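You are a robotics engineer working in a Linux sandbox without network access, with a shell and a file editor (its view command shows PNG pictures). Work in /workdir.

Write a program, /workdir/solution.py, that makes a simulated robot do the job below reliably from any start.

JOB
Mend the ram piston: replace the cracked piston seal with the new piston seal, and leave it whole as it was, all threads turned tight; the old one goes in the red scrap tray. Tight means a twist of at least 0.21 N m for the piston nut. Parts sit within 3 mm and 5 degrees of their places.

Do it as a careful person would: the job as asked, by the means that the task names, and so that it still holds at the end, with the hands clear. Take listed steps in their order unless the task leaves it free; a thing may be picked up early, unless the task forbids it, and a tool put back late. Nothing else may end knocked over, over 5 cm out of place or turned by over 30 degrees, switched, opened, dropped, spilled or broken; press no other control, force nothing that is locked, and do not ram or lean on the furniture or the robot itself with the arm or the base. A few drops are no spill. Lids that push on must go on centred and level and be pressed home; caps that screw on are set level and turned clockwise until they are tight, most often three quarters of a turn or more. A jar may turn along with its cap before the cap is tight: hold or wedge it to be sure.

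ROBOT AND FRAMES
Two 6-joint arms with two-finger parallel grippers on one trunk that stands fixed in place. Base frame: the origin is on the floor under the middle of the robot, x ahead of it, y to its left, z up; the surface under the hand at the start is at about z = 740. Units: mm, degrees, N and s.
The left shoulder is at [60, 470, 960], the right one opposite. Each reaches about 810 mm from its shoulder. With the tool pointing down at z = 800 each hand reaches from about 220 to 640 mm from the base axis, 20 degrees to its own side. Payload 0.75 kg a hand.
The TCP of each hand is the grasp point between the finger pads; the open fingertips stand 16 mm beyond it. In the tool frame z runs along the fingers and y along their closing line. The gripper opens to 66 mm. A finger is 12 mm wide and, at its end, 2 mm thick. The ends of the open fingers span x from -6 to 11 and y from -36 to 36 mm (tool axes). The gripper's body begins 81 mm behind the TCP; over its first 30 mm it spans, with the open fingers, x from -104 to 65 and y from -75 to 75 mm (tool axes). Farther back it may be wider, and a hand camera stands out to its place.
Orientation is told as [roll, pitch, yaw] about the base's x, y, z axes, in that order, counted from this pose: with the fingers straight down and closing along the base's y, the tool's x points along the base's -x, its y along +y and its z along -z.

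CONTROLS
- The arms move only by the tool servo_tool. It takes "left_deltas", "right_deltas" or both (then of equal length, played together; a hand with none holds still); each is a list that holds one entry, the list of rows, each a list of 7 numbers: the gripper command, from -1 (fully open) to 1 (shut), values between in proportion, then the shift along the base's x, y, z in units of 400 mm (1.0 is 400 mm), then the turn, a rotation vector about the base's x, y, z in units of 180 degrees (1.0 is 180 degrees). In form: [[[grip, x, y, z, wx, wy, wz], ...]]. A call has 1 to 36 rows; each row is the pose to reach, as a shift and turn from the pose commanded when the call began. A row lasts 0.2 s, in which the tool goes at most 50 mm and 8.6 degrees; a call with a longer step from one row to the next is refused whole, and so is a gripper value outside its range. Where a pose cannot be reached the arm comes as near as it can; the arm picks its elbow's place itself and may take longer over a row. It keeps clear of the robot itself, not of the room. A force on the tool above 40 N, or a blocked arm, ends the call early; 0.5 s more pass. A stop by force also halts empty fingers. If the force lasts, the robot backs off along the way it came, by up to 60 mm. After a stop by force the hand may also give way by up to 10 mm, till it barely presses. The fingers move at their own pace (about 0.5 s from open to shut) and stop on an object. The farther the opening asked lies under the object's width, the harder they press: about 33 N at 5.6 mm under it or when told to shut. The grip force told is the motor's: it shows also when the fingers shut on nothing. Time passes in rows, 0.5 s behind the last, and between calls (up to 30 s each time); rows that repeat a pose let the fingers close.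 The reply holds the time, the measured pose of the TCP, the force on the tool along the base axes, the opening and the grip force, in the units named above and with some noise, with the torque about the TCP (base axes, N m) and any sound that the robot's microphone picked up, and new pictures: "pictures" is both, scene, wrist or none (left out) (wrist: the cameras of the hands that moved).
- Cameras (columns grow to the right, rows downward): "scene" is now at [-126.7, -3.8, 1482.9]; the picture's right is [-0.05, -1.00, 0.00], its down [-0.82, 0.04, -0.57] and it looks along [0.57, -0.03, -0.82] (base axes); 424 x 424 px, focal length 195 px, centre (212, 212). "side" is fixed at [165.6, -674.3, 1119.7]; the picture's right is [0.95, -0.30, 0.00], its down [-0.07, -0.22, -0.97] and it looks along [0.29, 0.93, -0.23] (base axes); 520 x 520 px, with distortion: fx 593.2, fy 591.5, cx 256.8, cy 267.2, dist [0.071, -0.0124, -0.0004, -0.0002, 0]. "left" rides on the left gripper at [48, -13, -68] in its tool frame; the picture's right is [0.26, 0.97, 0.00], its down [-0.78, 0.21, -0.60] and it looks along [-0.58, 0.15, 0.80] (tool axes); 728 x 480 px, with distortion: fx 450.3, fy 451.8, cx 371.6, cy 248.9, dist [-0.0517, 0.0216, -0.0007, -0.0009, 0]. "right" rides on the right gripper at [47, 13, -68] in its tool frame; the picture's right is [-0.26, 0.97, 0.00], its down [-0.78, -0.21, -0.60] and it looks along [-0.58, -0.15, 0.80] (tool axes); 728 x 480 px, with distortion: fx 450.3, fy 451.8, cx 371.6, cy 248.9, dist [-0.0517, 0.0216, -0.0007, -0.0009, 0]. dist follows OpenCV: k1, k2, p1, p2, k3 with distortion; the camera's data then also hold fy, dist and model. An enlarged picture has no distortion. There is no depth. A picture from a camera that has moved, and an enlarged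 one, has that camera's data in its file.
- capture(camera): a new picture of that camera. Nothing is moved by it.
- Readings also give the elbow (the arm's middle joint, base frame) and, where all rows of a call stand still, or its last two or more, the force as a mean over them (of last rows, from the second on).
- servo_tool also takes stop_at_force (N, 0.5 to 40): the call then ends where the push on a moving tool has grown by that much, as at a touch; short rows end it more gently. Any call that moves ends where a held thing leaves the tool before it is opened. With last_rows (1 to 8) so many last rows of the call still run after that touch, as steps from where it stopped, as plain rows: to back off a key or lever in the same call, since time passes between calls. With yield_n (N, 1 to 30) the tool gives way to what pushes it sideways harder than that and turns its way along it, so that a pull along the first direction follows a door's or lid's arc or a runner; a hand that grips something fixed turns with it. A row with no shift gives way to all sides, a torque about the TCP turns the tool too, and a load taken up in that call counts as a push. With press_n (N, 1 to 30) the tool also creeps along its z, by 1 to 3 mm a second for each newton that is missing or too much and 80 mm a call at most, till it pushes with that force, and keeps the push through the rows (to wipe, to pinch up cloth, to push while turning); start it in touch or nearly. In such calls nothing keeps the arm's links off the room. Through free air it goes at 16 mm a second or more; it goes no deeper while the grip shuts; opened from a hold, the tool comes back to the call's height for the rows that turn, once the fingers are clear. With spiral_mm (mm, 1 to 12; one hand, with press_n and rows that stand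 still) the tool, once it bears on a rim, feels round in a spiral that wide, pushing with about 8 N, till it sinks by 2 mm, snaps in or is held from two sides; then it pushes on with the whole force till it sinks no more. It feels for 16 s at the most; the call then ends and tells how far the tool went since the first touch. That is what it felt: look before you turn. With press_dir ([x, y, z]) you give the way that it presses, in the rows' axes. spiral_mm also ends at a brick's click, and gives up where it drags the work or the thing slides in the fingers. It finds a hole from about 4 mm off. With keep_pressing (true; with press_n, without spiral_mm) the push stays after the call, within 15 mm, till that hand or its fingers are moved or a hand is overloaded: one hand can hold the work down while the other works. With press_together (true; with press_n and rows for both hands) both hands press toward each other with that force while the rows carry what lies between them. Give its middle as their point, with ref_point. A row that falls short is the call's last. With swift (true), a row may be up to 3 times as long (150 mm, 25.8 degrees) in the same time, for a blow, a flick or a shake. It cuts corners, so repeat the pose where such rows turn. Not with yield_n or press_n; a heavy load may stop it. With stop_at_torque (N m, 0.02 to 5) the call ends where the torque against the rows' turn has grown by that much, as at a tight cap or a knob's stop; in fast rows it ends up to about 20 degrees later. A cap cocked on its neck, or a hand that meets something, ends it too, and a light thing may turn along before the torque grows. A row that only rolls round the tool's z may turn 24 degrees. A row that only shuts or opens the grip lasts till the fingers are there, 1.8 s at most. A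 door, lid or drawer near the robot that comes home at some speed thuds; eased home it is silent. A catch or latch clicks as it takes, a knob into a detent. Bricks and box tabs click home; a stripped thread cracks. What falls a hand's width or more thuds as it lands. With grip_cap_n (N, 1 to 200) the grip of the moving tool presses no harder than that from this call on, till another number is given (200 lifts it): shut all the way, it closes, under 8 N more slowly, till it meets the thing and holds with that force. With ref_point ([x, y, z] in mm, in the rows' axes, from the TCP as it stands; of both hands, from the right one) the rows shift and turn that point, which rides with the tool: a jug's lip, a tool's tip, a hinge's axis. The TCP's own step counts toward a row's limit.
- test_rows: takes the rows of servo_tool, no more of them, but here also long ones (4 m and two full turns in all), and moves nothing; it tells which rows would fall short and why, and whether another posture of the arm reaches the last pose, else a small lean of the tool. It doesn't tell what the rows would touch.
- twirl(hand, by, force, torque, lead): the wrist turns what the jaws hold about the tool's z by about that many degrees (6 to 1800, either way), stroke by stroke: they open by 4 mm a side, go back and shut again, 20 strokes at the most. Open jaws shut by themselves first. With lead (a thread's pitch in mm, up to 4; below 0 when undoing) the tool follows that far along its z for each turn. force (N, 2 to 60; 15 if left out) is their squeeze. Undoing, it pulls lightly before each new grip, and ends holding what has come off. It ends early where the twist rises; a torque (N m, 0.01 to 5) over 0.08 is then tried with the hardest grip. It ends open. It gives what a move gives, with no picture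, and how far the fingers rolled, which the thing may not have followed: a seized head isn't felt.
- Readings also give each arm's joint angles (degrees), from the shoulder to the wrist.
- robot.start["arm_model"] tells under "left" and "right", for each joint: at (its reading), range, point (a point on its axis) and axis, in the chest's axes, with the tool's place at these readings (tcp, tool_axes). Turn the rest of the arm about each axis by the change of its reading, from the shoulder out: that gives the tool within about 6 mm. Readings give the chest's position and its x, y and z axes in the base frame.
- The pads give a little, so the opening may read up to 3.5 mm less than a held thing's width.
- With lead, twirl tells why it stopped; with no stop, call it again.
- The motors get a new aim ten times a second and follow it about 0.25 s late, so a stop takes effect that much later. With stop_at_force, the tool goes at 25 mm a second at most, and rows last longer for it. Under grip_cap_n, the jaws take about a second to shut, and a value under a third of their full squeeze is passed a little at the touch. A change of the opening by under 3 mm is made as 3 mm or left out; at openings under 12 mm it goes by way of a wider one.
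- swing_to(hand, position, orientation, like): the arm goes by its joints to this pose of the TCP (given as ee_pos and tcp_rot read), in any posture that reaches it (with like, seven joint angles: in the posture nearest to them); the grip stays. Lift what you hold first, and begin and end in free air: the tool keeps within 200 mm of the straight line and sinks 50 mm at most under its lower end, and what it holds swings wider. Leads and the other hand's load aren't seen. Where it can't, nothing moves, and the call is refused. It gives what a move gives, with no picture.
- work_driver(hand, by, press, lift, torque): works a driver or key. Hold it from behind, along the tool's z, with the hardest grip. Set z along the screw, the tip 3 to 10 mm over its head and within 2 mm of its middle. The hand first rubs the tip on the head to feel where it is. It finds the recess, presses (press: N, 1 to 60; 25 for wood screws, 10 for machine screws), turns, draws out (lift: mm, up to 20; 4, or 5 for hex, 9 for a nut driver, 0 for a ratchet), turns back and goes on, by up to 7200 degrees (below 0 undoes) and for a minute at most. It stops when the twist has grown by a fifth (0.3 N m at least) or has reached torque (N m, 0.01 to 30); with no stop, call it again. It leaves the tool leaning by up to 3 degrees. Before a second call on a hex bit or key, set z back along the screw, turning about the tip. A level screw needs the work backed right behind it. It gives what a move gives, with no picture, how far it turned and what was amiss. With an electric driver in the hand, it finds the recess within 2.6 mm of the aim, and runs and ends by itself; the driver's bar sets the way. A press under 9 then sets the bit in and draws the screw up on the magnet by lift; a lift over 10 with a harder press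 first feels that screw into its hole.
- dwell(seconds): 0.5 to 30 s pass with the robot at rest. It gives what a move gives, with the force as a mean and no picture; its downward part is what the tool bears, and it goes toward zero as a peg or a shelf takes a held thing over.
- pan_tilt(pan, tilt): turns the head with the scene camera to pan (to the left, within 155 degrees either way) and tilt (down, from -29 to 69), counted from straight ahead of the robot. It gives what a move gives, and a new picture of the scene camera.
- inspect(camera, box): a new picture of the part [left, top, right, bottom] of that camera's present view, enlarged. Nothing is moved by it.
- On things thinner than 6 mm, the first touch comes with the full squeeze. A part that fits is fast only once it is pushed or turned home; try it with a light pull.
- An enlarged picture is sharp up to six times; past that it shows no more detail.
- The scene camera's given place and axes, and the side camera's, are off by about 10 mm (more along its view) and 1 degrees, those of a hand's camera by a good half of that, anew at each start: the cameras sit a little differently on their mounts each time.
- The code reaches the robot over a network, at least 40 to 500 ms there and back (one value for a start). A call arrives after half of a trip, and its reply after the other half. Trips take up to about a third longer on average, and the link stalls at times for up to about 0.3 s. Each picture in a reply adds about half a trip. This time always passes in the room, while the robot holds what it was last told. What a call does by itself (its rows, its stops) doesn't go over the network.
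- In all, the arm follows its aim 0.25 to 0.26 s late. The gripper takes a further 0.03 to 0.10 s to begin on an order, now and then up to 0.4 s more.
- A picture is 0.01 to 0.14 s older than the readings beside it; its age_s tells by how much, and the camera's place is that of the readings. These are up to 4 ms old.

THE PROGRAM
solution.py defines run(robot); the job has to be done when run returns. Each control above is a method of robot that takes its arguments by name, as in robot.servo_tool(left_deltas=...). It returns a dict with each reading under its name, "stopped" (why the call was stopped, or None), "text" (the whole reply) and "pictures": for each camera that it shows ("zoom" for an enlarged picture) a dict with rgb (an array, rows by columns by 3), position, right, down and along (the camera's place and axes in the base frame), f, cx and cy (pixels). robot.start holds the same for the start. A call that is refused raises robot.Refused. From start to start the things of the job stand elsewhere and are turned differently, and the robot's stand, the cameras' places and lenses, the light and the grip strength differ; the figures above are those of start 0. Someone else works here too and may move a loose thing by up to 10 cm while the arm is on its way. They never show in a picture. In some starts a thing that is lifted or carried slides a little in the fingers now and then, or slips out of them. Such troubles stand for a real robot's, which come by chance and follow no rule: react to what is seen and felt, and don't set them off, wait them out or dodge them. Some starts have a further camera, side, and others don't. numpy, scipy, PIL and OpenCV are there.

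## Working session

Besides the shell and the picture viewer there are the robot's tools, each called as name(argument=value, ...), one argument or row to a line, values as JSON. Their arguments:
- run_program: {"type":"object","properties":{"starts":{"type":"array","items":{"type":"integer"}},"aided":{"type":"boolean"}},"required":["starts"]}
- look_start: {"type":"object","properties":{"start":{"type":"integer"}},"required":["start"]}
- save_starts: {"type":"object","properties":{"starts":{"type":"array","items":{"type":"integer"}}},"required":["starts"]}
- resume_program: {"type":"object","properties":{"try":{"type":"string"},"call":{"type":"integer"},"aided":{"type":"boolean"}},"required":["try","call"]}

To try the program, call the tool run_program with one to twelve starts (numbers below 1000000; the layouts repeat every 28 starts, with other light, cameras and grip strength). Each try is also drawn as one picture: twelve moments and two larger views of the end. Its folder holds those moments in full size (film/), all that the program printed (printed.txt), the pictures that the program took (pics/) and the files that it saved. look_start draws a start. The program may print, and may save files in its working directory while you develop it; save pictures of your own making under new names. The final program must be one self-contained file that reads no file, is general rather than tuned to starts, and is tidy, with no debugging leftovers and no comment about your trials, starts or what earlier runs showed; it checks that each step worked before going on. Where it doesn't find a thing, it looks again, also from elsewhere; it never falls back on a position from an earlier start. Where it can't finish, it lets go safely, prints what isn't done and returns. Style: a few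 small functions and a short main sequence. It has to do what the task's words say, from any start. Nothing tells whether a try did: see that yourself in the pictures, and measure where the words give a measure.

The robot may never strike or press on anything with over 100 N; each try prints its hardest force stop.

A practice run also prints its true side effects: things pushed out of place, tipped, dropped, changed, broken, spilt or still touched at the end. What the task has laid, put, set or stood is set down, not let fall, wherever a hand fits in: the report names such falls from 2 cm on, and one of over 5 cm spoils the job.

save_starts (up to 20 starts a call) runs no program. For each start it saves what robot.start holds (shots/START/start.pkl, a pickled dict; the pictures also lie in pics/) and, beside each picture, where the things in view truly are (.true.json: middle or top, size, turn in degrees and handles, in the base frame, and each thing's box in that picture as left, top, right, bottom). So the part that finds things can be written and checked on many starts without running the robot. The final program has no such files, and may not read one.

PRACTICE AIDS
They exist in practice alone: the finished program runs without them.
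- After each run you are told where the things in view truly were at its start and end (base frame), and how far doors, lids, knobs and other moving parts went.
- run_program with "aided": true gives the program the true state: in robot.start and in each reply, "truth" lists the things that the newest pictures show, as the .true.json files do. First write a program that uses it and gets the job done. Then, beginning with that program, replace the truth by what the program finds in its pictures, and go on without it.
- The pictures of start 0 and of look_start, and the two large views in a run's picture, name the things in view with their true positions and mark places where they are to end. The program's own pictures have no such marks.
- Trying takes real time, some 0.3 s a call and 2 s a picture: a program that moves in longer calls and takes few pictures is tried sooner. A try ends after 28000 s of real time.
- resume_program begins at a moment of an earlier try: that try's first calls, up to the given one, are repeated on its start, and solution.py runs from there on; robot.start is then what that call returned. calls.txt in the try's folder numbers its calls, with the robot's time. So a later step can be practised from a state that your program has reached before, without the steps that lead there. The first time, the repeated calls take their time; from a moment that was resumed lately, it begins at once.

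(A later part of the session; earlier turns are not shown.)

```bash
cd /workdir; for s in 110 118 30 31 33 34 36 39 41 45 49 54; do echo "== $s"; grep -A1 "^DROP" runs/032_start$s/printed.txt | grep -v "^--" | paste - - | sed 's/  */ /g' | cut -c1-210 > /tmp/drops; cat /tmp/drops; grep -E "trying again|Stopped|Not done|not clear" runs/032_start$s/printed.txt | grep -v "(test)" | cut -c1-110 | uniq -c; done
```

```text
== 110
      1 Not done: the cracked seal is not seen in the tray (the scrap tray was not found).
      1 new seal: it sat askew in the fingers; trying again
== 118
      1 guide ring: stopped in row 8 (left hand): the held thing left the tool; the commanded pose is now the measured
      1 Not done: the cracked seal is not seen in the tray (the scrap tray was not found).
      1 new seal: it sat askew in the fingers; trying again
== 30
DROP end plate #133 from [450.1 161.7 966.3]	 truth [('piston en', [224.0, -35.0, 746.0], 180)]
      1 end plate: stopped in row 3 (left hand): the force on the tool passed its limit at 40 N (the readings are from
      1 end plate: stopped in row 3 (left hand): the force on the tool passed its limit at 52 N (the readings are from
      1 end plate: stopped in row 2 (left hand): the force on the tool passed its limit at 52 N (the readings are from
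      1 end plate: stopped in row 3 (left hand): the force on the tool passed its limit at 42 N (the readings are from
      2 end plate: stopped in row 4 (left hand): the force on the tool passed its limit at 40 N (the readings are from
      1 end plate: stopped in row 3 (left hand): the force on the tool passed its limit at 41 N (the readings are from
      1 Stopped: the end plate could not be moved. Not done: take apart, scrap old seal, build up, tighten nut
== 31
DROP piston nut #89 from [420.5 251.3 967.3]	 truth [('piston nu', [215.0, 382.0, 755.0], 90)]
      7 piston nut: the pose is out of reach; trying again
      1 Stopped: the piston nut could not be moved. Not done: take apart, scrap old seal, build up, tighten nut
== 33
DROP piston nut #82 from [427.7 340.5 973.1]	 truth [('piston nu', [173.0, 233.0, 747.0], 180)]
      1 Stopped: the piston nut was not found. Not done: take apart, scrap old seal, build up, tighten nut
== 34
DROP piston nut #81 from [379.5 267.8 967.8]	 truth [('piston nu', [373.0, 247.0, 747.0], 0)]
DROP end plate #150 from [452.2 250.5 972.9]	 truth [('piston en', [456.0, 283.0, 746.0], 0)]
DROP back-up ring #225 from [506.5 389.9 945.7]	 truth []
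      1 back-up ring: stopped in row 1 (left hand): the force on the tool passed its limit at 40 N (the readings are f
      1 piston body: the pose is out of reach; trying again
      1 Not done: the cracked seal is not seen in the tray (the scrap tray was not found).
      1 Stopped: test ends. Not done: build up, tighten nut
== 36
DROP end plate #144 from [383.3 255.7 967.8]	 truth [('piston en', [404.0, 265.0, 746.0], 0)]
DROP guide ring #184 from [333.8 172.9 965.2]	 truth [('guide rin', [460.0, 130.0, 842.0], 0), ('back-up r', [460.0, 130.0, 850.0], 0), ('back-up r', [459.0, 130.0, 869.0], 0), ('guide rin', [316.0, 219.0, 745.
DROP piston body #266 from [ 316.6 16.6 1023.9]	 truth [('piston bo', [536.0, -22.0, 764.0], 89)]
      1 thrust washer: the pose is out of reach; trying again
      1 piston body: it was out of reach; trying again
      1 Not done: the cracked seal is not seen in the tray (the scrap tray was not found).
      1 Stopped: test ends. Not done: build up, tighten nut
== 39
DROP piston nut #87 from [490.5 303.2 974.3]	 truth [('piston nu', [463.0, 263.0, 747.0], 0)]
DROP back-up ring #206 from [271.6 199.9 969.1]	 truth []
DROP piston body #258 from [352.6 28.7 988.3]	 truth []
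      1 end plate: the pose is out of reach; trying again
      1 Stopped: the piston body was not found. Not done: scrap old seal, build up, tighten nut
== 41
DROP thrust washer #108 from [442.1 253.2 974.6]	 truth [('thrust wa', [385.0, 251.0, 744.0], 0)]
DROP guide ring #174 from [374. 248.5 967.8]	 truth [('guide rin', [460.0, 130.0, 842.0], 0), ('back-up r', [460.0, 130.0, 850.0], 0), ('back-up r', [460.0, 130.0, 869.0], 0), ('guide rin', [427.0, 292.0, 754.0
DROP piston body #265 from [ 427.7 64.2 1023.3]	 truth [('piston bo', [203.0, -26.0, 764.0], 89)]
      1 Stopped: the piston body was not found. Not done: scrap old seal, build up, tighten nut
== 45
DROP piston nut #83 from [375. 238.6 969.2]	 truth [('piston nu', [167.0, 95.0, 747.0], 0)]
      1 Stopped: the piston nut was not found. Not done: take apart, scrap old seal, build up, tighten nut
== 49
DROP thrust washer #108 from [478.5 275.7 969.3]	 truth [('thrust wa', [444.0, 273.0, 744.0], 0)]
DROP end plate #156 from [477.3 277.9 969.1]	 truth [('piston en', [384.0, 343.0, 746.0], 0)]
DROP guide ring #211 from [410.4 287.5 971. ]	 truth [('guide rin', [460.0, 180.0, 842.0], 0), ('back-up r', [460.0, 180.0, 850.0], 0), ('back-up r', [460.0, 180.0, 869.0], 0), ('guide rin', [373.0, 300.0, 745.
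DROP piston body #300 from [ 404.6 120.4 1011. ]	 truth [('piston bo', [210.0, 95.0, 764.0], 89)]
      1 Stopped: the piston body was not found. Not done: scrap old seal, build up, tighten nut
== 54
DROP piston nut #85 from [418.3 197.3 974.7]	 truth [('piston nu', [416.0, 174.0, 757.0], 0)]
DROP end plate #163 from [390.2 225.7 975. ]	 truth [('piston en', [430.0, 257.0, 764.0], 90)]
DROP guide ring #211 from [456.7 258.3 975.2]	 truth [('guide rin', [460.0, 130.0, 842.0], 0), ('back-up r', [460.0, 130.0, 850.0], 0), ('back-up r', [460.0, 131.0, 869.0], 0), ('guide rin', [463.0, 274.0, 751.
      1 Stopped: the guide ring was not found. Not done: take apart, scrap old seal, build up, tighten nut
```

```bash
cd /workdir && ls && wc -l src/*.py && cat build.sh mkinj.sh mk.sh && cat src/a_geo.py src/b_things.py
```

```text
__pycache__
an1.py
an2.py
an3.py
an4.py
build.sh
cal1.pkl
cal1.py
cal2.pkl
cal2.py
cal3.py
calls.py
dev
ed.py
m1.py
m2.py
m3.py
m4.py
mk.sh
mkinj.sh
mm.py
mont.py
off.py
pics
plan.py
runs
shots
solution.py
src
src_028
src_030
src_031
start0
t.png
t_ly.py
t_mock.py
t_reg.py
t_seal.py
t_tilt.py
tab.py
util.py
  173 src/a_geo.py
  105 src/b_things.py
  120 src/c_vision.py
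  259 src/d_hand.py
  223 src/e_bench.py
  453 src/f_job.py
 1333 total
#!/bin/bash
# usage: build.sh [experiment]
if [ -n "$1" ]; then cat src/*.py dev/dbg2.py dev/$1.py > solution.py; else cat src/*.py > solution.py; fi
python3 -m py_compile solution.py && wc -l solution.py
#!/bin/bash
cat src/*.py dev/dbg2.py dev/full.py dev/inj.py | sed "s/PLAIN_LIST/$1/" > solution.py
python3 -m py_compile solution.py && wc -l solution.py
#!/bin/bash
# usage: mk.sh run keepname start 'python body using b'
cat src/*.py dev/dbg2.py dev/full.py dev/res.py > solution.py
python3 - "$@" >> solution.py <<'P'
import sys
print("PATH, START = '/workdir/runs/%s/%s.pkl', %s" % tuple(sys.argv[1:4]))
print('def REST(b):\n' + '\n'.join('    ' + l for l in sys.argv[4].split('\n')))
P
python3 -m py_compile solution.py && wc -l solution.py
"""Replaces the cracked seal of the ram piston.

The left hand takes the stack off the rod and lays it out on the mat. It holds the piston down while the right hand
draws the seal off the hub and scraps it, then builds the stack up again with the new seal and tightens the nut.
Lengths are in mm, angles in degrees, and poses are 4 x 4 matrices in the base frame.
"""
from functools import lru_cache
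from operator import itemgetter

import cv2
import numpy as np
from numpy.linalg import inv, norm
from scipy.spatial.transform import Rotation


class Mishap(Exception):
    """A move went wrong; the step can be tried again."""


class Unfinished(Exception):
    """A step of the job can't be done."""


# ---------------------------------------------------------------- geometry

DOWN = np.diag([-1.0, 1.0, -1.0])
ASKEW = 8


def turn(vector):
    return Rotation.from_rotvec(vector, degrees=True).as_matrix()


def turn_of(R):
    return Rotation.from_matrix(R).as_rotvec(degrees=True)


def frame(R=np.eye(3), p=(0, 0, 0)):
    T = np.eye(4)
    T[:3, :3], T[:3, 3] = R, p
    return T


def shift(x=0.0, y=0.0, z=0.0):
    return frame(p=(x, y, z))


def spin(angle):
    return frame(turn([0, 0, angle]))


def twist(x):
    return frame(turn(x[3:]), x[:3])


def put(T, points):
    return np.asarray(points, float) @ T[:3, :3].T + T[:3, 3]


def unit(v):
    return v / (norm(v, axis=-1, keepdims=True) + 1e-9)


def heading(v):
    return np.degrees(np.arctan2(v[1], v[0]))


def upright(T):
    return shift(*T[:3, 3]) @ spin(heading(T[:3, 0]))


def tilt_of(T):
    return np.degrees(np.arccos(min(1.0, abs(T[2, 2]))))


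def straightened(T):
    return T if tilt_of(T) > ASKEW else upright(T)


def difference(A, B):
    """The shift and the rotation vector that lead from pose A to pose B."""
    return np.r_[B[:3, 3] - A[:3, 3], turn_of(B[:3, :3] @ A[:3, :3].T)]


def between(A, B, share):
    way = difference(A, B) * share
    return frame(turn(way[3:]) @ A[:3, :3], A[:3, 3] + way[:3])


def grid(*axes):
    return np.stack(np.meshgrid(*axes, indexing='ij'), -1).reshape(-1, len(axes)).astype(float)


def polygon(radius, sides=48):
    angles = np.arange(sides) * 2 * np.pi / sides
    return radius * np.c_[np.cos(angles), np.sin(angles)]


def rectangle(a, b):
    return np.array([[a, b], [-a, b], [-a, -b], [a, -b]], float)


def at_height(outline, z):
    return np.c_[outline, np.full(len(outline), z)]


# A solid is an upright prism: (outline, foot, top).

def corners(solids):
    return np.vstack([at_height(outline, z) for outline, *ends in solids for z in ends])


def moved(solids, T):
    """The solids at a pose, or one that encloses them where the pose is askew."""
    if solids and tilt_of(T) > ASKEW:
        points = put(T, corners(solids))
        return [(cv2.convexHull(points[:, :2].round(1).astype(np.float32))[:, 0], points[:, 2].min(), points[:, 2].max())]
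    return [(outline @ T[:2, :2].T + T[:2, 3], foot + T[2, 3], top + T[2, 3]) for outline, foot, top in solids]


def depths(points, solid):
    """How far the points lie under each face of a solid."""
    outline, foot, top = solid
    sides = unit((np.roll(outline, -1, 0) - outline)[:, ::-1] * [1, -1])
    return np.c_[(sides * outline).sum(1) - points[:, :2] @ sides.T, top - points[:, 2], points[:, 2] - foot]


def gap(points, solids):
    return min(-depths(points, solid).min(1).max() for solid in solids)


def hidden(points, eye, solids):
    """Which points lie behind one of the solids, seen from the eye."""
    result = np.zeros(len(points), bool)
    for solid in solids:
        depth = depths(points, solid) - 0.15
        rate = depth - depths(eye[None], solid) + 0.15 + 1e-9
        enter = np.where(rate < 0, depth / rate, 0).max(1).clip(0)
        result |= enter < np.where(rate > 0, depth / rate, 1).min(1).clip(None, 1)
    return result


# An array of edges has a row for each point: the point, then its tangent.

def rim(outline, z):
    if len(outline) > 6:
        return np.c_[at_height(outline, z), at_height(unit(outline[:, ::-1] * [-1, 1]), 0)]
    sides, shares = np.roll(outline, -1, 0) - outline, np.linspace(0.08, 0.92, 24 if len(outline) == 4 else 7)
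    points = (outline[:, None] + shares[:, None] * sides[:, None]).reshape(-1, 2)
    return np.c_[at_height(points, z), at_height(np.repeat(unit(sides), len(shares), 0), 0)]


def facing(edges, eye):
    return ((eye[:2] - edges[:, :2]) * edges[:, 4:2:-1] * [1, -1]).sum(1) > 0


def outline_edges(solid, eye):
    """The edges of a solid that stand out when it is seen from the eye."""
    outline, foot, top = solid
    upper, lower = rim(outline, top), rim(outline, foot)
    bearing = outline @ [-eye[1], eye[0]] / ((eye[:2] - outline) @ eye[:2])
    flanks = [[*outline[i], z, 0, 0, 1] for i in (bearing.argmin(), bearing.argmax())
              for z in np.arange(foot + 1.5, top - 1, 2.5)]
    return np.vstack([upper[(facing(upper, eye) != (eye[2] > top)) | (len(outline) <= 6)],
                      lower[facing(lower, eye) != (eye[2] < foot)], *flanks])


def bore_edges(radius, foot, top, eye):
    """The near edge of a bore's mouth, and what shows of its far end."""
    mouth, end = rim(polygon(radius), top), rim(polygon(radius), foot)
    sight = end[:, :2] + (eye[:2] - end[:, :2]) * (top - foot) / (eye[2] - foot)
    return np.r_[mouth[facing(mouth, eye)], end[norm(sight, axis=1) < radius - 0.2]]


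# ---------------------------------------------------------------- the things of the job

# Tones are (brightness, red over green, blue over green) in log units, counted from the mat's.
MAT, RED, BLUE, ORANGE = (0, 0, 0), (-0.65, 2.55, 0.1), (-0.1, -0.6, 1.25), (-0.2, 1.4, -0.75)
BRASS, WHITE, STEEL = (-0.2, 0.5, -0.7), (0.55, 0.35, 0.25), (0.2, 0.3, 0.35)
GREY, BLACK = (-0.4, 0.4, 0.2), (-0.8, 0.3, 0.4)

TABLE_HEIGHT = 740
ROD_TOP, HUB_TOP = 173.5, 142.5
ROD_BORE, HUB_BORE = 10.4, 17.35
NUT_HOME, NUT_TORQUE = 162.5, 0.5
ROBOT_STAND = (rectangle(166, 650), 0, 825)


class Thing:
    """A rigid thing whose place is told from the thing (or hand) that carries it.

    marks pairs tones with the points that show them. seat is the height of its foot on the ram, and tip the
    height of the fingertips over its foot when it is gripped, with the jaws that width apart.
    """

    def __init__(self, name, solids=(), marks=(), bore=0.0, seat=0.0, width=0.0, tip=3.5):
        self.name, self.solids, self.marks, self.bore = name, list(solids), list(marks), bore
        self.seat, self.width, self.tip = seat, width, tip
        self.entry = HUB_TOP if bore == HUB_BORE else ROD_TOP
        self.base, self.place, self.load = None, np.eye(4), []

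    @property
    def pose(self):
        return self.base.pose @ self.place if self.base else self.place

    def height_over(self, other):
        return self.pose[2, 3] - other.pose[2, 3]

    def put_on(self, base, pose):
        if self.base:
            self.base.load.remove(self)
        base.load.append(self)
        self.base, self.place = base, inv(base.pose) @ pose

    def shape(self, without=None):
        """Its solids, with those of all that it carries."""
        return self.solids + [solid for thing in self.load if thing is not without
                              for solid in moved(thing.shape(without), thing.place)]

    def resting(self, R):
        """The pose in which it rests on the origin when it is turned by R."""
        points = corners(self.solids) @ R.T
        return frame(R, -np.r_[points[:, :2].mean(0), points[:, 2].min()])

    def edges(self, pose):
        """A function that gives the edges that are seen from an eye point, when it stands about at this pose."""
        solids, around = self.shape(), moved(self.base.shape(without=self), self.base.pose)
        screens = [solid for solid in around if norm(solid[0].mean(0) - pose[:2, 3]) < 160]

        def seen_from(eye):
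            edges = np.vstack([outline_edges(solid, eye) for solid in solids])
            edges = edges[~hidden(edges[:, :3], eye, solids)]
            if self.bore and eye[2] > self.solids[-1][2] + 20:
                edges = np.r_[edges, bore_edges(self.bore, self.solids[0][1] + 0.3, self.solids[-1][2] - 0.3, eye)]
            return edges[~hidden(put(pose, edges[:, :3]), put(pose, eye), screens)]

        return seen_from


def disc(radius, foot, top, sides=48):
    """A turned part as a solid, without its chamfers."""
    chamfer = 0.5 if sides > 6 else 0.2
    return polygon(radius, sides), foot + chamfer, top - chamfer


def circle(radius, z):
    return at_height(polygon(radius, 16), z)


def band(radius, z, half_angle=45):
    """Points on the side of a ring that is turned to the robot."""
    angles = np.radians(np.linspace(-half_angle, half_angle, 11))
    return at_height(-radius * np.c_[np.cos(angles), np.sin(angles)], z)


def ring(name, tone, radius, height, bore, seat, sides=48):
    face = radius * np.cos(np.pi / sides)
    marks = [(tone, circle((face + bore) / 2, height)), (MAT, circle(radius + height + 4, 0))]
    return Thing(name, [disc(radius, 0, height, sides)], marks, bore, seat, 2 * face)


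def make_ram():
    solids = [(rectangle(52, 62), 0, 7.5), (rectangle(27.1, 38.1), 10.5, 43.3), disc(15, 43, 85), disc(10, 84, ROD_TOP)]
    marks = [(ORANGE, band(25, 101.5)), (ORANGE, band(25, 137.5)), (BRASS, circle(13, 176.5)), (MAT, band(95, 0))]
    return Thing('ram', solids, marks)


def make_piston():
    """The piston body with the guide ring and the back-up ring that stay on it."""
    solids = [disc(24, 0, 12), disc(25, 12, 22), disc(24.5, 22, 29), disc(17, 28.5, 58)]
    marks = [(ORANGE, band(25, 17)), (WHITE, band(24.5, 25.5)), (STEEL, circle(13.5, 58)), (MAT, band(36, 0))]
    return Thing('piston body', solids, marks, ROD_BORE, seat=84.5, width=34, tip=44)


def make_tray():
    marks = [(RED, grid(range(-54, 55, 9), range(-68, 69, 8), [22]))]
    return Thing('scrap tray', [(rectangle(55, 70), 0, 35)], marks)
```

```bash
cd /workdir && cat src/c_vision.py src/e_bench.py
```

```text
# ---------------------------------------------------------------- pictures

MAT_POINTS = grid(np.arange(180, 660, 4), np.arange(-300, 640, 4), [TABLE_HEIGHT])


class View:
    """A picture, with the pose of its camera and the part of it that nothing in the hand covers."""

    def __init__(self, picture, pose=None):
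        self.rgb = picture['rgb']
        self.size = np.array(self.rgb.shape[1::-1])
        axes = np.array([picture['right'], picture['down'], picture['along']]).T
        self.pose = frame(turn(turn_of(axes)), picture['position']) if pose is None else pose
        self.focal = np.array([picture['f'], picture.get('fy', picture['f'])])
        self.centre = np.array([picture['cx'], picture['cy']]) - 0.5
        self.dist = np.array(picture.get('dist', np.zeros(5)), float)
        r, g, b = np.log(cv2.GaussianBlur(self.rgb.astype(np.float32), (0, 0), 0.7) + 14).transpose(2, 0, 1)
        self.tones = np.dstack([(r + g + b) / 3, 2 * (r - g), 2 * (b - g)])
        self.free = np.ones(self.rgb.shape[:2], np.float32)

    def project(self, points):
        """Pixels of points that are given in the camera's axes."""
        x, y = np.moveaxis(points[..., :2] / np.maximum(points[..., 2:], 1), -1, 0)
        k1, k2, p1, p2, k3 = self.dist
        r = np.minimum(x * x + y * y, 2)
        gain = 1 + r * (k1 + r * (k2 + r * k3))
        return np.stack([x * gain + 2 * p1 * x * y + p2 * (r + 2 * x * x),
                         y * gain + 2 * p2 * x * y + p1 * (r + 2 * y * y)], -1) * self.focal + self.centre

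    def pixels(self, points):
        return self.project(put(inv(self.pose), points))

    def sample(self, image, pixels):
        """Values of an image at an array (m, n, 2) of pixels; zero outside it."""
        return cv2.remap(image, pixels.astype(np.float32), None, cv2.INTER_LINEAR)

    def sees(self, pixels):
        inside = ((pixels > 3) & (pixels < self.size - 4)).all(-1)
        return inside & (self.sample(self.free, pixels[None])[0] > 0.5)

    def cover(self, points):
        """Leaves out the part of the picture that lies behind these points."""
        hull = cv2.convexHull(self.pixels(points).clip(-3000, 3000).astype(np.int32))
        cv2.fillConvexPoly(self.free, hull, 0)
        cv2.polylines(self.free, [hull], True, 0, 7)

    @lru_cache(8)
    def likeness(self, tone):
        """For each pixel, from 0 to 1, how much it looks like the tone."""
        tones = self.tones[::4, ::4].reshape(-1, 3)
        green = tones[(tones[:, 1] < -0.08) & (tones[:, 2] < -0.12) & (tones[:, 1:].sum(1) < -0.45)]
        mat = np.median(green if len(green) else tones, 0)
        spread = 0.13 + 0.27 * norm(tone[1:])
        return np.exp(-np.square((self.tones - mat - tone) / [0.55, spread, spread]).sum(2)).astype(np.float32)

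    def search(self, marks, places, unseen=0.2):
        """The place at which the marks match the picture best, and how well, from 0 to 1."""
        score = np.ones(len(places))
        for tone, points in marks:
            pixels = self.pixels(places[:, None] + points)
            score *= unseen + self.sample((self.likeness(tone) - unseen) * self.free, pixels).mean(1)
        return places[score.argmax()], abs(score.max()) ** (1 / len(marks))

    def find_edges(self, points, tangents, reach):
        """For model edge points in camera axes: the nearby picture edges, their normals and weights."""
        at = self.project(points)
        along = unit(self.project(points + 0.2 * tangents) - at)
        normal = along[:, ::-1] * [-1, 1]
        s = np.arange(-reach - 1.5, reach + 1.6, 0.5)
        line = at[:, None] + s[:, None] * normal[:, None]
        tones = sum(self.sample(self.tones, (line + k * along[:, None]).clip(0, self.size - 1.01))
                    for k in (-1.5, 0, 1.5)) / 3
        step, s = norm(tones[:, 4:] - tones[:, :-4], axis=2), s[3:-3]
        before, mid, after = step[:, :-2], step[:, 1:-1], step[:, 2:]
        score = ((mid >= before) & (mid > after)) * mid / (mid + 0.25) * np.exp(-(s / reach) ** 2)
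        best = np.arange(len(at)), score.argmax(1)
        fine = 0.25 * (before - after)[best] / np.minimum((before + after - 2 * mid)[best], -1e-6)
        weight = (score[best] > 0) * np.clip((mid[best] - 0.04) / 0.15, 0, 1)
        return at + (s[best[1]] + fine.clip(-0.5, 0.5))[:, None] * normal, normal, weight


def fit(sights, prior, spread, start=None):
    """Refines the pose of a thing on the edges in its pictures.

    sights holds pairs of a view and a function that gives the thing's edges as seen from an eye point.
    spread is how far the pose may be off the prior, along and about the thing's axes.
    Returns the share of edge points that were found in place, and the pose.
    """
    pose, stiffness = prior if start is None else start, np.diag(1 / np.square(spread))
    for reach in (14, 10, 8, 6, 4, 3, 2, 2):
        misses, slopes, weights = [], [], []
        for view, seen_from in sights:
            to_camera = inv(view.pose) @ pose
            edges = seen_from(inv(to_camera)[:3, 3])
            if len(edges):
                edges = edges[view.sees(view.project(put(to_camera, edges[:, :3])))]
            if len(edges) < 20:
                return 0.0, pose
            at, normal, weight = view.find_edges(put(to_camera, edges[:, :3]), edges[:, 3:] @ to_camera[:3, :3].T, reach)
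            miss, *nudged = [((view.project(put(to_camera @ twist(x), edges[:, :3])) - at) * normal).sum(1)
                             for x in np.r_[np.zeros((1, 6)), np.eye(6) / 100]]
            misses.append(miss), slopes.append((nudged - miss).T * 100), weights.append(weight)
        miss, slope, weight = map(np.concatenate, (misses, slopes, weights))
        x, off = np.zeros(6), difference(np.eye(4), inv(prior) @ pose)
        for _ in range(12):
            trust = slope.T * weight / (1 + ((miss + slope @ x) * 4 / reach) ** 2) / max(reach, 3)
            x = -np.linalg.solve(trust @ slope + stiffness, trust @ miss + stiffness @ off)
        pose = pose @ twist(x)
    return float(np.mean((np.abs(miss + slope @ x) < 1) & (weight > 0.2))), pose


def best_fit(view, thing, guesses, spread):
    """The best of the fits that begin at these poses; a very good one ends the search."""
    best = 0.0, thing.pose
    for guess in guesses:
        best = max(best, fit([(view, thing.edges(guess))], guess, spread), key=itemgetter(0))
        if best[0] > 0.8:
            break
    return best

# ---------------------------------------------------------------- finding things and getting about

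# Where the left hand looks from in a search: x, y and its lean.
LOOKOUTS = (380, 250, -20), (260, 100, -30), (380, 480, -20), (270, 400, -30), (380, 20, 0), (480, 300, 0)


class Bench:
    """The table with the things of the job, as far as they are known, and the two hands."""

    def __init__(self, robot):
        readings = dict(robot.start)
        self.robot, self.left, self.right = robot, Hand(robot, readings, 'left'), Hand(robot, readings, 'right')
        self.table = Thing('table', [ROBOT_STAND])
        self.ram, self.tray, self.piston = make_ram(), make_tray(), make_piston()
        self.old_seal = ring('cracked seal', GREY, 25.5, 12, HUB_BORE, 113.5)
        self.new_seal = ring('new seal', BLUE, 25.5, 12, HUB_BORE, 113.5)
        self.nut = ring('piston nut', BRASS, 17.2, 14, ROD_BORE, 168, sides=6)
        self.stack = [ring('back-up ring', WHITE, 24.5, 7, HUB_BORE, 125.5),
                      ring('guide ring', ORANGE, 25, 10, HUB_BORE, 132.5),
                      ring('end plate', STEEL, 24, 12, ROD_BORE, 142.5),
                      ring('thrust washer', BLACK, 18, 8, ROD_BORE, 154.5), self.nut]
        for part in [self.piston, *self.stack]:
            part.put_on(self.ram, shift(z=NUT_HOME if part is self.nut else part.seat))
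        self.old_seal.put_on(self.piston, shift(z=self.old_seal.seat))
        self.head, self.head_error, self.floor = None, np.eye(4), TABLE_HEIGHT

    def other(self, hand):
        return self.right if hand is self.left else self.left

    def on_mat(self, point):
        return shift(point[0], point[1], self.floor)

    def overview(self):
        """An enlarged picture of the mat from the head."""
        self.head = self.head or View(self.robot.pan_tilt(pan=15, tilt=52)['pictures']['scene'])
        pixels = self.head.pixels(MAT_POINTS).clip(0, self.head.size - 1)
        box = [int(v) for v in (*pixels.min(0), *pixels.max(0))]
        view = View(self.robot.inspect(camera='scene', box=box)['pictures']['zoom'])
        view.pose = self.head_error @ view.pose
        return view

    def views(self):
        """Pictures of the mat: from the head, and from the left hand at one place after another."""
        yield self.overview()
        for x, y, lean in LOOKOUTS:
            self.travel(self.left, self.on_mat((x, y)) @ grasp(0, lean, 220))
            yield self.overview()
            yield self.left.look()

    def apart(self, thing, places, distance):
        """Which places are farther than the distance from all else that is on the table."""
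        others = np.reshape([other.pose[:2, 3] for other in self.table.load if other is not thing], (-1, 1, 2))
        return (norm(places[:, :2] - others, axis=2) > distance).all(0)

    def sightings(self, thing, least):
        """Searches the whole mat, and puts the thing at one place after another where there is something like it."""
        places, solids = MAT_POINTS + [0, 0, self.floor - TABLE_HEIGHT], self.table.shape(without=thing)
        places = places[self.apart(thing, places, 36)]
        for view in self.views():
            place, score = view.search(thing.marks, places[~hidden(places + [0, 0, 12], view.pose[:3, 3], solids)], 0)
            thing.put_on(self.table, shift(*place))
            quality, pose = (1, thing.pose) if score > least else self.match(view, thing)
            if quality > 0.6:
                thing.put_on(self.table, straightened(pose))
                places = places[norm(places - place, axis=1) > 30]
                yield place

    def find(self, thing):
        if next(self.sightings(thing, 0.45), None) is None:
            raise Unfinished(f'the {thing.name} was not found')

    def spot(self, view, thing, R):
        """How well, and at which pose near its last one, the tones of a thing that is turned by R show on the mat."""
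        rest = thing.resting(R)
        near = put(self.on_mat(thing.pose[:3, 3]), grid(range(-44, 45, 2), range(-44, 45, 2), [0]))
        place, score = view.search([(tone, put(rest, points)) for tone, points in thing.marks], near)
        return score, shift(*place) @ rest

    def usual_poses(self, view, thing):
        base = thing.base
        if base is self.table:
            score, pose = self.spot(view, thing, np.eye(3))
            return [pose @ spin(heading(thing.pose[:3, 0])), thing.pose] if score > 0.25 else []
        if isinstance(base, Hand):
            return [thing.pose @ shift(*step) for step in grid((0, -4, 4), [0], (0, -4, 4))]
        heights = np.arange(self.lowest(thing), base.solids[-1][2] + 3, 4)
        return [thing.pose] + [base.pose @ shift(z=z) for z in heights]

    def odd_poses(self, view, thing):
        """Poses of a part that has cocked on its post, or that leans or lies on its side on the mat."""
        if thing.base in (self.ram, self.piston):
            entry = thing.base.pose @ shift(z=thing.entry - thing.base.seat - 4)
            return [entry @ frame(turn([*axis, 0])) for axis in polygon(22, 12)]
        if thing.base is not self.table or not thing.bore:
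            return []
        spots = [self.spot(view, thing, turn([0, 0, way]) @ turn([0, slope, 0]))
                 for slope, way in grid((20, 40, 65, 90), range(0, 360, 20))]
        return [pose for score, pose in sorted(spots, key=itemgetter(0), reverse=True)[:24] if score > 0.4]

    def lowest(self, part):
        return NUT_HOME if part is self.nut else part.seat - part.base.seat

    def match(self, view, thing):
        """Measures a thing in a close view. Returns how well it fits, and its pose."""
        turns = {4: range(0, 180, 15), 6: (0, 20, 40)}.get(len(thing.solids[0][0]), [0])

        def fitted(poses, tilt):
            guesses = [pose @ spin(angle) for pose in poses for angle in turns]
            quality, pose = best_fit(view, thing, guesses, [8, 8, 6, tilt, tilt, 8])
            if thing.base in (self.ram, self.piston):
                quality *= (inv(thing.base.pose) @ pose)[2, 3] > self.lowest(thing) - 5
            elif thing.base is self.table:
                quality *= self.apart(thing, pose[None, :3, 3], 20)[0]
            return quality, pose

        usual = fitted(self.usual_poses(view, thing), 2.5)
        odd = fitted(self.odd_poses(view, thing), 15) if usual[0] < 0.6 else usual
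        return odd if odd[0] > 0.6 else usual

    def recognise(self, view, thing):
        """The pose of a thing in a close view, or None if it is not there."""
        quality, pose = self.match(view, thing)
        return pose if quality > (0.4 if isinstance(thing.base, Hand) else 0.5) else None

    def travel(self, hand, target):
        """Moves up as far as the way over the things on the table needs, across, and down to the target."""
        start, hull, solids = hand.pose, hand.hull(hand.value('width')), self.table.shape()
        lowest = min(put(frame(T[:3, :3]), hull)[:, 2].min() for T in (start, target))
        limits = [(T, hand.headroom(T)) for T in (start, target)]
        for z in self.floor - lowest + np.arange(25, 240, 12):
            ends = [shift(z=np.clip(z - T[2, 3], 0, most)) @ T for T, most in limits]
            if all(gap(put(between(*ends, share), hull), solids) > 12 for share in np.linspace(0, 1, 20)):
                break
        if ends[0][2, 3] > start[2, 3] + 3:
            hand.move(ends[0], 20)
        hand.move(ends[1])
        hand.settle(target, 3, 20)

    def grip_at(self, hand, part):
        """The most natural hand pose at a part that the arm reaches with room to spare, or None."""
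        pose, yaws, tip = part.pose, np.arange(-90, 91, 15.0), part.tip
        centre, flats = shift(*pose[:3, 3]), heading(pose[:3, 0])
        if tilt_of(pose) > ASKEW:
            yaws, tip = [(heading(pose[:3, 2]) + 90) % 180 - 90], -2
            centre = shift(*put(pose, [0, 0, (part.tip + part.solids[-1][2]) / 2]))
        elif part is self.nut:
            yaws += (flats + 7.5) % 15 - 7.5

        def awkwardness(yaw):
            return abs(yaw) / 30 + (part is self.nut) * abs((yaw - flats + 30) % 60 - 30) / 4

        if part.base is not self.table:
            return centre @ grasp(min(yaws, key=awkwardness), 0, tip)
        back = max(self.ram.pose[0, 3] + 95, pose[0, 3] + 35)
        solids, hull, options = self.table.shape(without=part), hand.hull()[:BARE], []
        for yaw, lean in grid(yaws, (0, 12, 24, 34, -12, -24, -34)):
            grip = centre @ grasp(yaw, lean, tip)
            points, slant = put(grip, hull), np.degrees(np.arccos(np.clip(-grip[:3, 2] @ pose[:3, 2], -1, 1)))
            room = min(gap(points, solids), (back + (points[:, 2] - self.floor) / 2 - points[:, 0]).min())
            options.append((awkwardness(yaw) + slant / 8 + 50 * (slant > 100) + max(0, 14 - room) * 1.5, grip))
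        grips = (grip for _, grip in sorted(options, key=itemgetter(0)))
        return next((grip for grip in grips if hand.reaches(grip) and hand.reaches(shift(z=55) @ grip)), None)

    def measure(self, hand, thing):
        """Measures a thing from just above where it is thought to be. Returns the view, or None if it is not there."""
        for offset in (shift(z=35), shift(-15, 0, 55), shift(0, 10, 35)):
            expected = thing.pose
            over = shift(*expected[:3, 3]) @ frame(DOWN, (-70, 0, 130)) if thing is self.tray else self.grip_at(hand, thing)
            if over is None:
                return None
            self.travel(hand, offset @ over)
            view = hand.look()
            for part in hand.load:
                view.cover(put(part.pose, corners(part.solids)))
            pose = self.recognise(view, thing)
            if pose is not None:
                if thing.base is self.ram and thing is not self.nut and abs(pose[2, 3] - self.floor - thing.seat) < 2.5:
                    pose[2, 3] = self.floor + thing.seat
                thing.put_on(thing.base, straightened(pose) if thing.bore else upright(pose))
                if norm(difference(expected, pose)[:3]) < (40 if thing is self.tray else 15):
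                    return view
        return None

    def locate(self, hand, thing):
        """Measures a thing, searching the mat for it if it has gone, and returns the view of it.

        A part that was on the rod and is seen nowhere else is taken to be there still.
        """
        view, base, pose = self.measure(hand, thing), thing.base, thing.pose
        sightings = self.sightings(thing, 0.5)
        while view is None:
            self.withdraw(hand)
            if next(sightings, None) is None:
                if base is self.table:
                    raise Unfinished(f'the {thing.name} was not found')
                return thing.put_on(base, pose)
            self.withdraw(self.left)
            if self.grip_at(hand, thing) is None:
                view = self.measure(self.other(hand), thing)
                self.withdraw(self.other(hand))
            else:
                view = self.measure(hand, thing)
        return view

    def withdraw(self, hand):
        """Takes a hand to where it is clear of the work and hides nothing from the head."""
        self.travel(hand, frame(DOWN, (400, 330 if hand is self.left else -270, TABLE_HEIGHT + 280)))

    def free_place(self, hand, wish, places, footprint):
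        """The pose that sets the held part down nearest to the wish, on bare mat and with room for the hand."""
        view, solids, hull = self.overview(), self.table.shape(), hand.hull()[:BARE]
        bare = view.sample(view.likeness(MAT), view.pixels(places[:, None] + footprint)) > 0.2
        cost = norm(places[:, :2] - wish[:2], axis=1) + 3000 * (1 - bare.mean(1))
        for thing in self.table.load:
            cost += 20 * (80 - norm(places[:, :2] - thing.pose[:2, 3], axis=1)).clip(0)
        for place in map(self.on_mat, places[cost.argsort()]):
            upright_grip = place @ grasp(0, 0, 2)
            if gap(put(upright_grip, hull), solids) > 16 and hand.reaches(shift(z=220) @ upright_grip):
                for pose in (place @ spin(yaw) @ hand.setting_down() for yaw in (0, -90, 90)):
                    if gap(put(pose, hull), solids) > 12 and hand.reaches(pose) and hand.reaches(shift(z=60) @ pose):
                        return pose
        raise Unfinished('there is no free place on the mat')
```

```bash
cd /workdir && cat src/d_hand.py
```

```text
# ---------------------------------------------------------------- the arms

PAD_MIDDLE = 3.5


def block(*spans):
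    return grid(*(np.linspace(low, high, int((high - low) / 18) + 2) for low, high in spans))


# Points on the gripper's body, in the tool frame: rail, motor, bracket and camera.
GRIPPER = np.vstack([block((-35, 30), (-75, 75), (-107, -68)), block((-30, 30), (-30, 30), (-230, -100)),
                     block((-104, -30), (-25, 25), (-170, -108)), block((42, 74), (-30, 30), (-110, -62))])
BARE = len(GRIPPER) + 36


def finger(side, width, lengths):
    """Points on the edges of one finger, at these lengths from its tip."""
    return np.array([[x + dx * up, side * (width / 2 + y + dy * up), 16 - up] for up in lengths
                     for x, y, dx, dy in ((8.8, 0, 0.21, 0.1), (8.8, 2.5, 0.21, 0.41), (-0.9, 0, -0.36, 0.1))])


def finger_edges(width):
    """The outline of both fingers as their camera sees it: points, tangents and outward directions."""
    up, across = np.linspace(2, 50, 24)[:, None], np.linspace(0.15, 0.85, 8)[:, None]
    near, far = np.array([0.211, 0.41, -1]), np.array([-0.358, 0.099, -1])
    lines = [([8.76, 2.44, 16] + 0.7 * up * near, near, [1, 1, 0]), ([-0.91, 0, 16] + up * far, far, [-1, -1, 0]),
             ([-0.91, 0, 16] + across * [9.67, 0, 0], [1, 0, 0], [0, -1, 1])]
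    one = np.vstack([np.c_[p + [0, width / 2, 0], np.tile(np.r_[t, o], (len(p), 1))] for p, t, o in lines])
    return np.r_[one, one * np.tile([1, -1, 1], 3)]


def grasp(yaw, lean, tip):
    """The tool's pose from the foot of a ring, with the fingertips on its diameter and that far above its foot.

    The fingers lean out of the vertical and point toward the heading yaw.
    """
    slope = frame(turn([0, -lean, 0]) @ DOWN)
    return spin(yaw) @ shift(z=tip + 5.3 * np.sin(np.radians(lean))) @ slope @ shift(-PAD_MIDDLE, 0, -16)


class Hand(Thing):
    """One arm. Its pose is that of the TCP, with the tilt error of the readings taken out."""

    JOINTS = [0, 1, 3, 4, 5, 6]
    DEAD_BAND = np.array([0.16, 0.58, 0.18, 0.0, 0.02, 0.03])
    COMPLIANCE = np.array([0.29, 0.3, 0.2, 0.8, 0.5, 2.0])

    def __init__(self, robot, readings, side):
        super().__init__(side)
        self.robot, self.readings = robot, readings
        model, chest = robot.start['arm_model'][side], np.array(robot.start['chest position'])
        self.zero, self.limits = np.array(model['at'])[self.JOINTS], np.array(model['range'])[self.JOINTS]
        self.points, self.axes = np.array(model['point'])[self.JOINTS] + chest, unit(np.array(model['axis'])[self.JOINTS])
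        self.tool = frame(turn(turn_of(np.array(model['tool_axes']).T)), model['tcp'] + chest)
        self.error, self.grip = np.eye(3), -1.0
        self.command = self.joints(frame(DOWN, self.value('ee_pos')))
        self.sag = self.command - self.angles()
        self.mount = inv(self.read_pose()) @ View(robot.start['pictures'][side]).pose

    def value(self, name):
        return self.readings[f'{self.name}_{name}']

    def angles(self):
        return np.array(self.value('joint angles'))[self.JOINTS]

    def read_pose(self):
        R = Rotation.from_euler('xyz', self.value('tcp_rot'), degrees=True).as_matrix()
        return frame(R @ DOWN, self.value('ee_pos'))

    def bearing(self, pose):
        return heading(pose[:3, 3] - self.points[1])

    def error_at(self, pose):
        """The rotation from the read to the true orientation; it turns along with the arm's plane."""
        plane = turn([0, 0, self.bearing(pose)])
        return plane @ self.error @ plane.T

    @property
    def pose(self):
        T = self.read_pose()
        return frame(self.error_at(T) @ T[:3, :3], T[:3, 3])

    def level(self, seen):
        """Corrects the tilt error by the seen pose of an upright thing, and returns that thing's true pose."""
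        before, across = self.pose, np.cross(seen[:3, 2], [0, 0, 1])
        plane = turn([0, 0, self.bearing(before)])
        self.error = plane.T @ turn(unit(across) * tilt_of(seen)) @ plane @ self.error
        return self.pose @ inv(before) @ seen

    def forward(self, q):
        """The pose that these joint angles read as, and its Jacobian."""
        T, axes = np.eye(4), []
        for R, axis, point in zip(turn(self.axes * (q - self.zero)[:, None]), self.axes, self.points):
            axes.append((T[:3, :3] @ axis, put(T, point)))
            T = T @ frame(R, point - R @ point)
        T = T @ self.tool
        axis, point = np.array(axes).transpose(1, 0, 2)
        return T, np.c_[np.radians(np.cross(axis, T[:3, 3] - point)), axis].T

    def joints(self, target, q=None):
        q = self.angles() if q is None else q
        for _ in range(30):
            T, jacobian = self.forward(q)
            miss = difference(T, target)
            if np.abs(miss).max() < 0.005:
                break
            step = np.linalg.lstsq(jacobian, miss, rcond=1e-4)[0]
            q = q + step / max(1, np.abs(step).max() / 10)
        return q

    def reaches(self, target):
        q, margin = self.joints(target), np.array([5, 2, 12, 5, 5, 5])
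        inside = (q > self.limits[:, 0] + margin) & (q < self.limits[:, 1] - margin)
        return inside.all() and norm(difference(self.forward(q)[0], target)) < 0.1

    def headroom(self, pose):
        """How far above a pose the arm still reaches."""
        return next((rise for rise in range(300, 0, -20) if self.reaches(shift(z=rise + 20) @ pose)), 0)

    def hull(self, width=66):
        """Points on the gripper and on what it holds, in the tool frame."""
        fingers = [finger(side, width, (0, 10, 20, 35, 50, 65)) for side in (1, -1)]
        return np.vstack([GRIPPER, *fingers, *(put(part.place, corners(part.shape())[::4]) for part in self.load)])

    def holding_at(self, pose):
        """The hand's pose, facing ahead, that has the held part upright at the place of pose."""
        grip = inv(self.load[0].place)
        return shift(*pose[:3, 3]) @ spin(90 - heading(grip[:3, 1])) @ grip

    def setting_down(self):
        """The hand's pose that rests the held part on the origin, level enough to settle on its foot."""
        part = self.load[0]
        slant = tilt_of(part.place)
        grip = between(frame(DOWN), self.holding_at(np.eye(4)), np.clip(slant - 28, 0, 40 + part.tip / 2) / max(slant, 1))
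        return part.resting((grip @ part.place)[:3, :3]) @ inv(part.place)

    def play(self, steps, **options):
        """Plays rows that are given as changes of the commanded joint angles."""
        start = self.forward(self.command)[0]
        rows = [[self.grip, *difference(start, self.forward(self.command + step)[0]) / np.repeat([400, 180], 3)]
                for step in steps]
        reply = self.robot.servo_tool(**{f'{self.name}_deltas': [np.array(rows).tolist()]}, **options)
        self.readings.update(reply)
        stop = reply['stopped'] or ('the pose is out of reach' if 'out of reach' in reply['text'] else '')
        self.command = self.angles() + self.sag if stop or 'press_n' in options else self.command + steps[-1]
        if 'left the tool' in stop or (stop and not {'press_n', 'stop_at_torque'} & set(options)):
            raise Mishap(stop)
        return reply

    def wait(self, rows=1, **options):
        return self.play([np.zeros(6)] * rows, **options)

    def move(self, target, pace=36, extra=0.0):
        """A straight move. Each joint is led by its dead band on the way and is relaxed at the end."""
        start, end = self.read_pose(), frame(self.error_at(target).T @ target[:3, :3], target[:3, 3])
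        way = difference(start, end)
        n = int(np.clip(np.ceil(max(norm(way[:3]) / pace, norm(way[3:]) / 6)), 1, 33))
        path = [self.joints(start)]
        for share in np.arange(1, n + 1) / n:
            path.append(self.joints(between(start, end, share), path[-1]))
        path = np.array(path) - path[0]
        path[:, 3:5] *= np.where(np.abs(path[:, 3:5]).max(0) < 0.4, 0.6, 1)
        path[1:] += extra
        led = path[1:] + self.DEAD_BAND * np.clip(np.diff(path, axis=0) * n ** 0.5 / 0.06, -1, 1)
        self.play([*led, led[-1], led[-1], path[-1]])

    def settle(self, target, tolerance=0.7, pace=12):
        """Moves in free air until the readings are within the tolerance of the target."""
        for _ in range(8):
            miss = difference(self.pose, target)
            if max(norm(miss[:2]), abs(miss[2]) * 0.7, norm(miss[3:])) < tolerance:
                break
            self.move(target, pace)
        self.sag = self.command - self.angles()

    def push(self, rise, limit, step=12, rock=0):
        """Moves up or down by rise, in steps, against a force up to the limit. Returns the way that is left.

        Where a step falls short, the command is reshaped so that the soft joints make a vertical force of it,
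        and the last joint rocks by that many degrees to free a ring that has cocked.
        """
        goal, idle, way, short = self.pose[2, 3] + rise, self.value('ft_force')[2], np.sign(rise), 0.0
        for _ in range(int(abs(rise) / step + limit)):
            left, spare = way * (goal - self.pose[2, 3]), limit - way * (idle - self.value('ft_force')[2])
            if left < 0.5 or spare < 0:
                break
            jacobian = self.forward(self.angles())[1]
            forcing, moving = self.COMPLIANCE * jacobian[2], np.linalg.solve(jacobian, np.eye(6)[2])
            target = shift(z=way * min(step, left + 1, max(spare / 1.5, 2))) @ self.pose
            self.move(target, max(2, step / 3), short * (forcing / (jacobian[2] @ forcing) - moving))
            if rock and way * (target[2, 3] - self.pose[2, 3]) > 1.5 and way * (goal - self.pose[2, 3]) > 5:
                self.play(np.outer([1, 1, -1, -1, 0], [0, 0, 0, 0, 0, rock]))
            short = target[2, 3] - self.pose[2, 3]
        return way * (goal - self.pose[2, 3])

    def feel_in(self, target, depth):
        """Sinks gently through a pose to this depth below it, circling where the load bears on a rim.

        The shoulder alone does the sinking, which keeps the hand from drifting sideways.
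        """
        now, jacobian = self.forward(self.angles())
        step, stalls = np.eye(6)[1] * -2 / jacobian[2, 1], -2
        self.settle(self.forward(self.angles() - 2.5 * step)[0] @ inv(now) @ target)
        self.play([np.sign(step) * self.DEAD_BAND] * 2)
        while stalls < 5 and self.pose[2, 3] > target[2, 3] - depth:
            before = self.pose[2, 3]
            circling = np.c_[np.zeros((8, 3)), polygon(0.35 * (stalls - 1), 8), [3, 3, -3, -3] * 2]
            self.play([step] * 2 if stalls < 2 else [*circling, np.zeros(6), np.zeros(6)])
            stalls = 0 if self.pose[2, 3] < before - 1.1 else stalls + 1

    def relax(self):
        """Takes back what the command lies beyond a touch."""
        self.play(np.outer([0.5, 1, 1], self.angles() + self.sag - self.command))

    def roll_room(self, way):
        """How far the last joint can still turn counter-clockwise (way 1) or clockwise, as seen from above."""
        return self.limits[5, 1] - 4 - way * np.sign(self.forward(self.command)[1][5, 5]) * self.command[5]

    def roll(self, angle, pace=18, **options):
        """Turns the last joint alone, counter-clockwise as seen from above. Tells whether it was stopped."""
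        calls = int(abs(angle) / 172) + 1
        n, change = int(abs(angle) / calls / pace) + 1, angle / calls * np.sign(self.forward(self.command)[1][5, 5])
        rows = np.outer(np.arange(1, n + 1) / n, [0, 0, 0, 0, 0, change])
        return any(self.play(rows, **options)['stopped'] for _ in range(calls))

    def unwind(self):
        self.roll((self.roll_room(1) - self.roll_room(-1)) / 2)

    def jaws(self, width):
        grip = float(np.clip(1 - width / 33, -1, 1))
        if grip != self.grip:
            self.grip = grip
            self.wait(3)

    def look(self):
        view = View(self.wait(pictures='wrist')['pictures'][self.name], self.pose @ self.mount)
        for side in (1, -1):
            view.cover(put(self.pose, finger(side, self.value('width'), (0, 20, 40, 55))))
        return view

    def find_mount(self):
        """Finds the camera's true place on the gripper from the fingers in its pictures."""
        sights = []
        for width in (46, 66):
            self.jaws(width)
            view, edges = self.look(), finger_edges(self.value('width'))
            view.pose, view.free[:] = np.eye(4), 1
            sights.append((view, lambda eye, edges=edges: edges[:, :6]))
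        tool, shifts = inv(self.mount), grid(range(-14, 15), range(-14, 15), range(-18, 19, 2))
        shade = cv2.GaussianBlur(view.tones[..., 0].clip(3.9, 4.7), (0, 0), 1)
        outer, inner = (view.sample(shade, view.project(put(tool, edges[:, :3] + k * edges[:, 6:]) + shifts[:, None]))
                        for k in (0.8, -0.8))
        best = shifts[((outer - inner) * (outer * inner > 0)).sum(1).argmax()]
        quality, tool = fit(sights, tool, [6, 6, 6, 0.5, 0.5, 0.5], shift(*best) @ tool)
        if quality > 0.5:
            self.mount = inv(tool)
        return quality > 0.5
```

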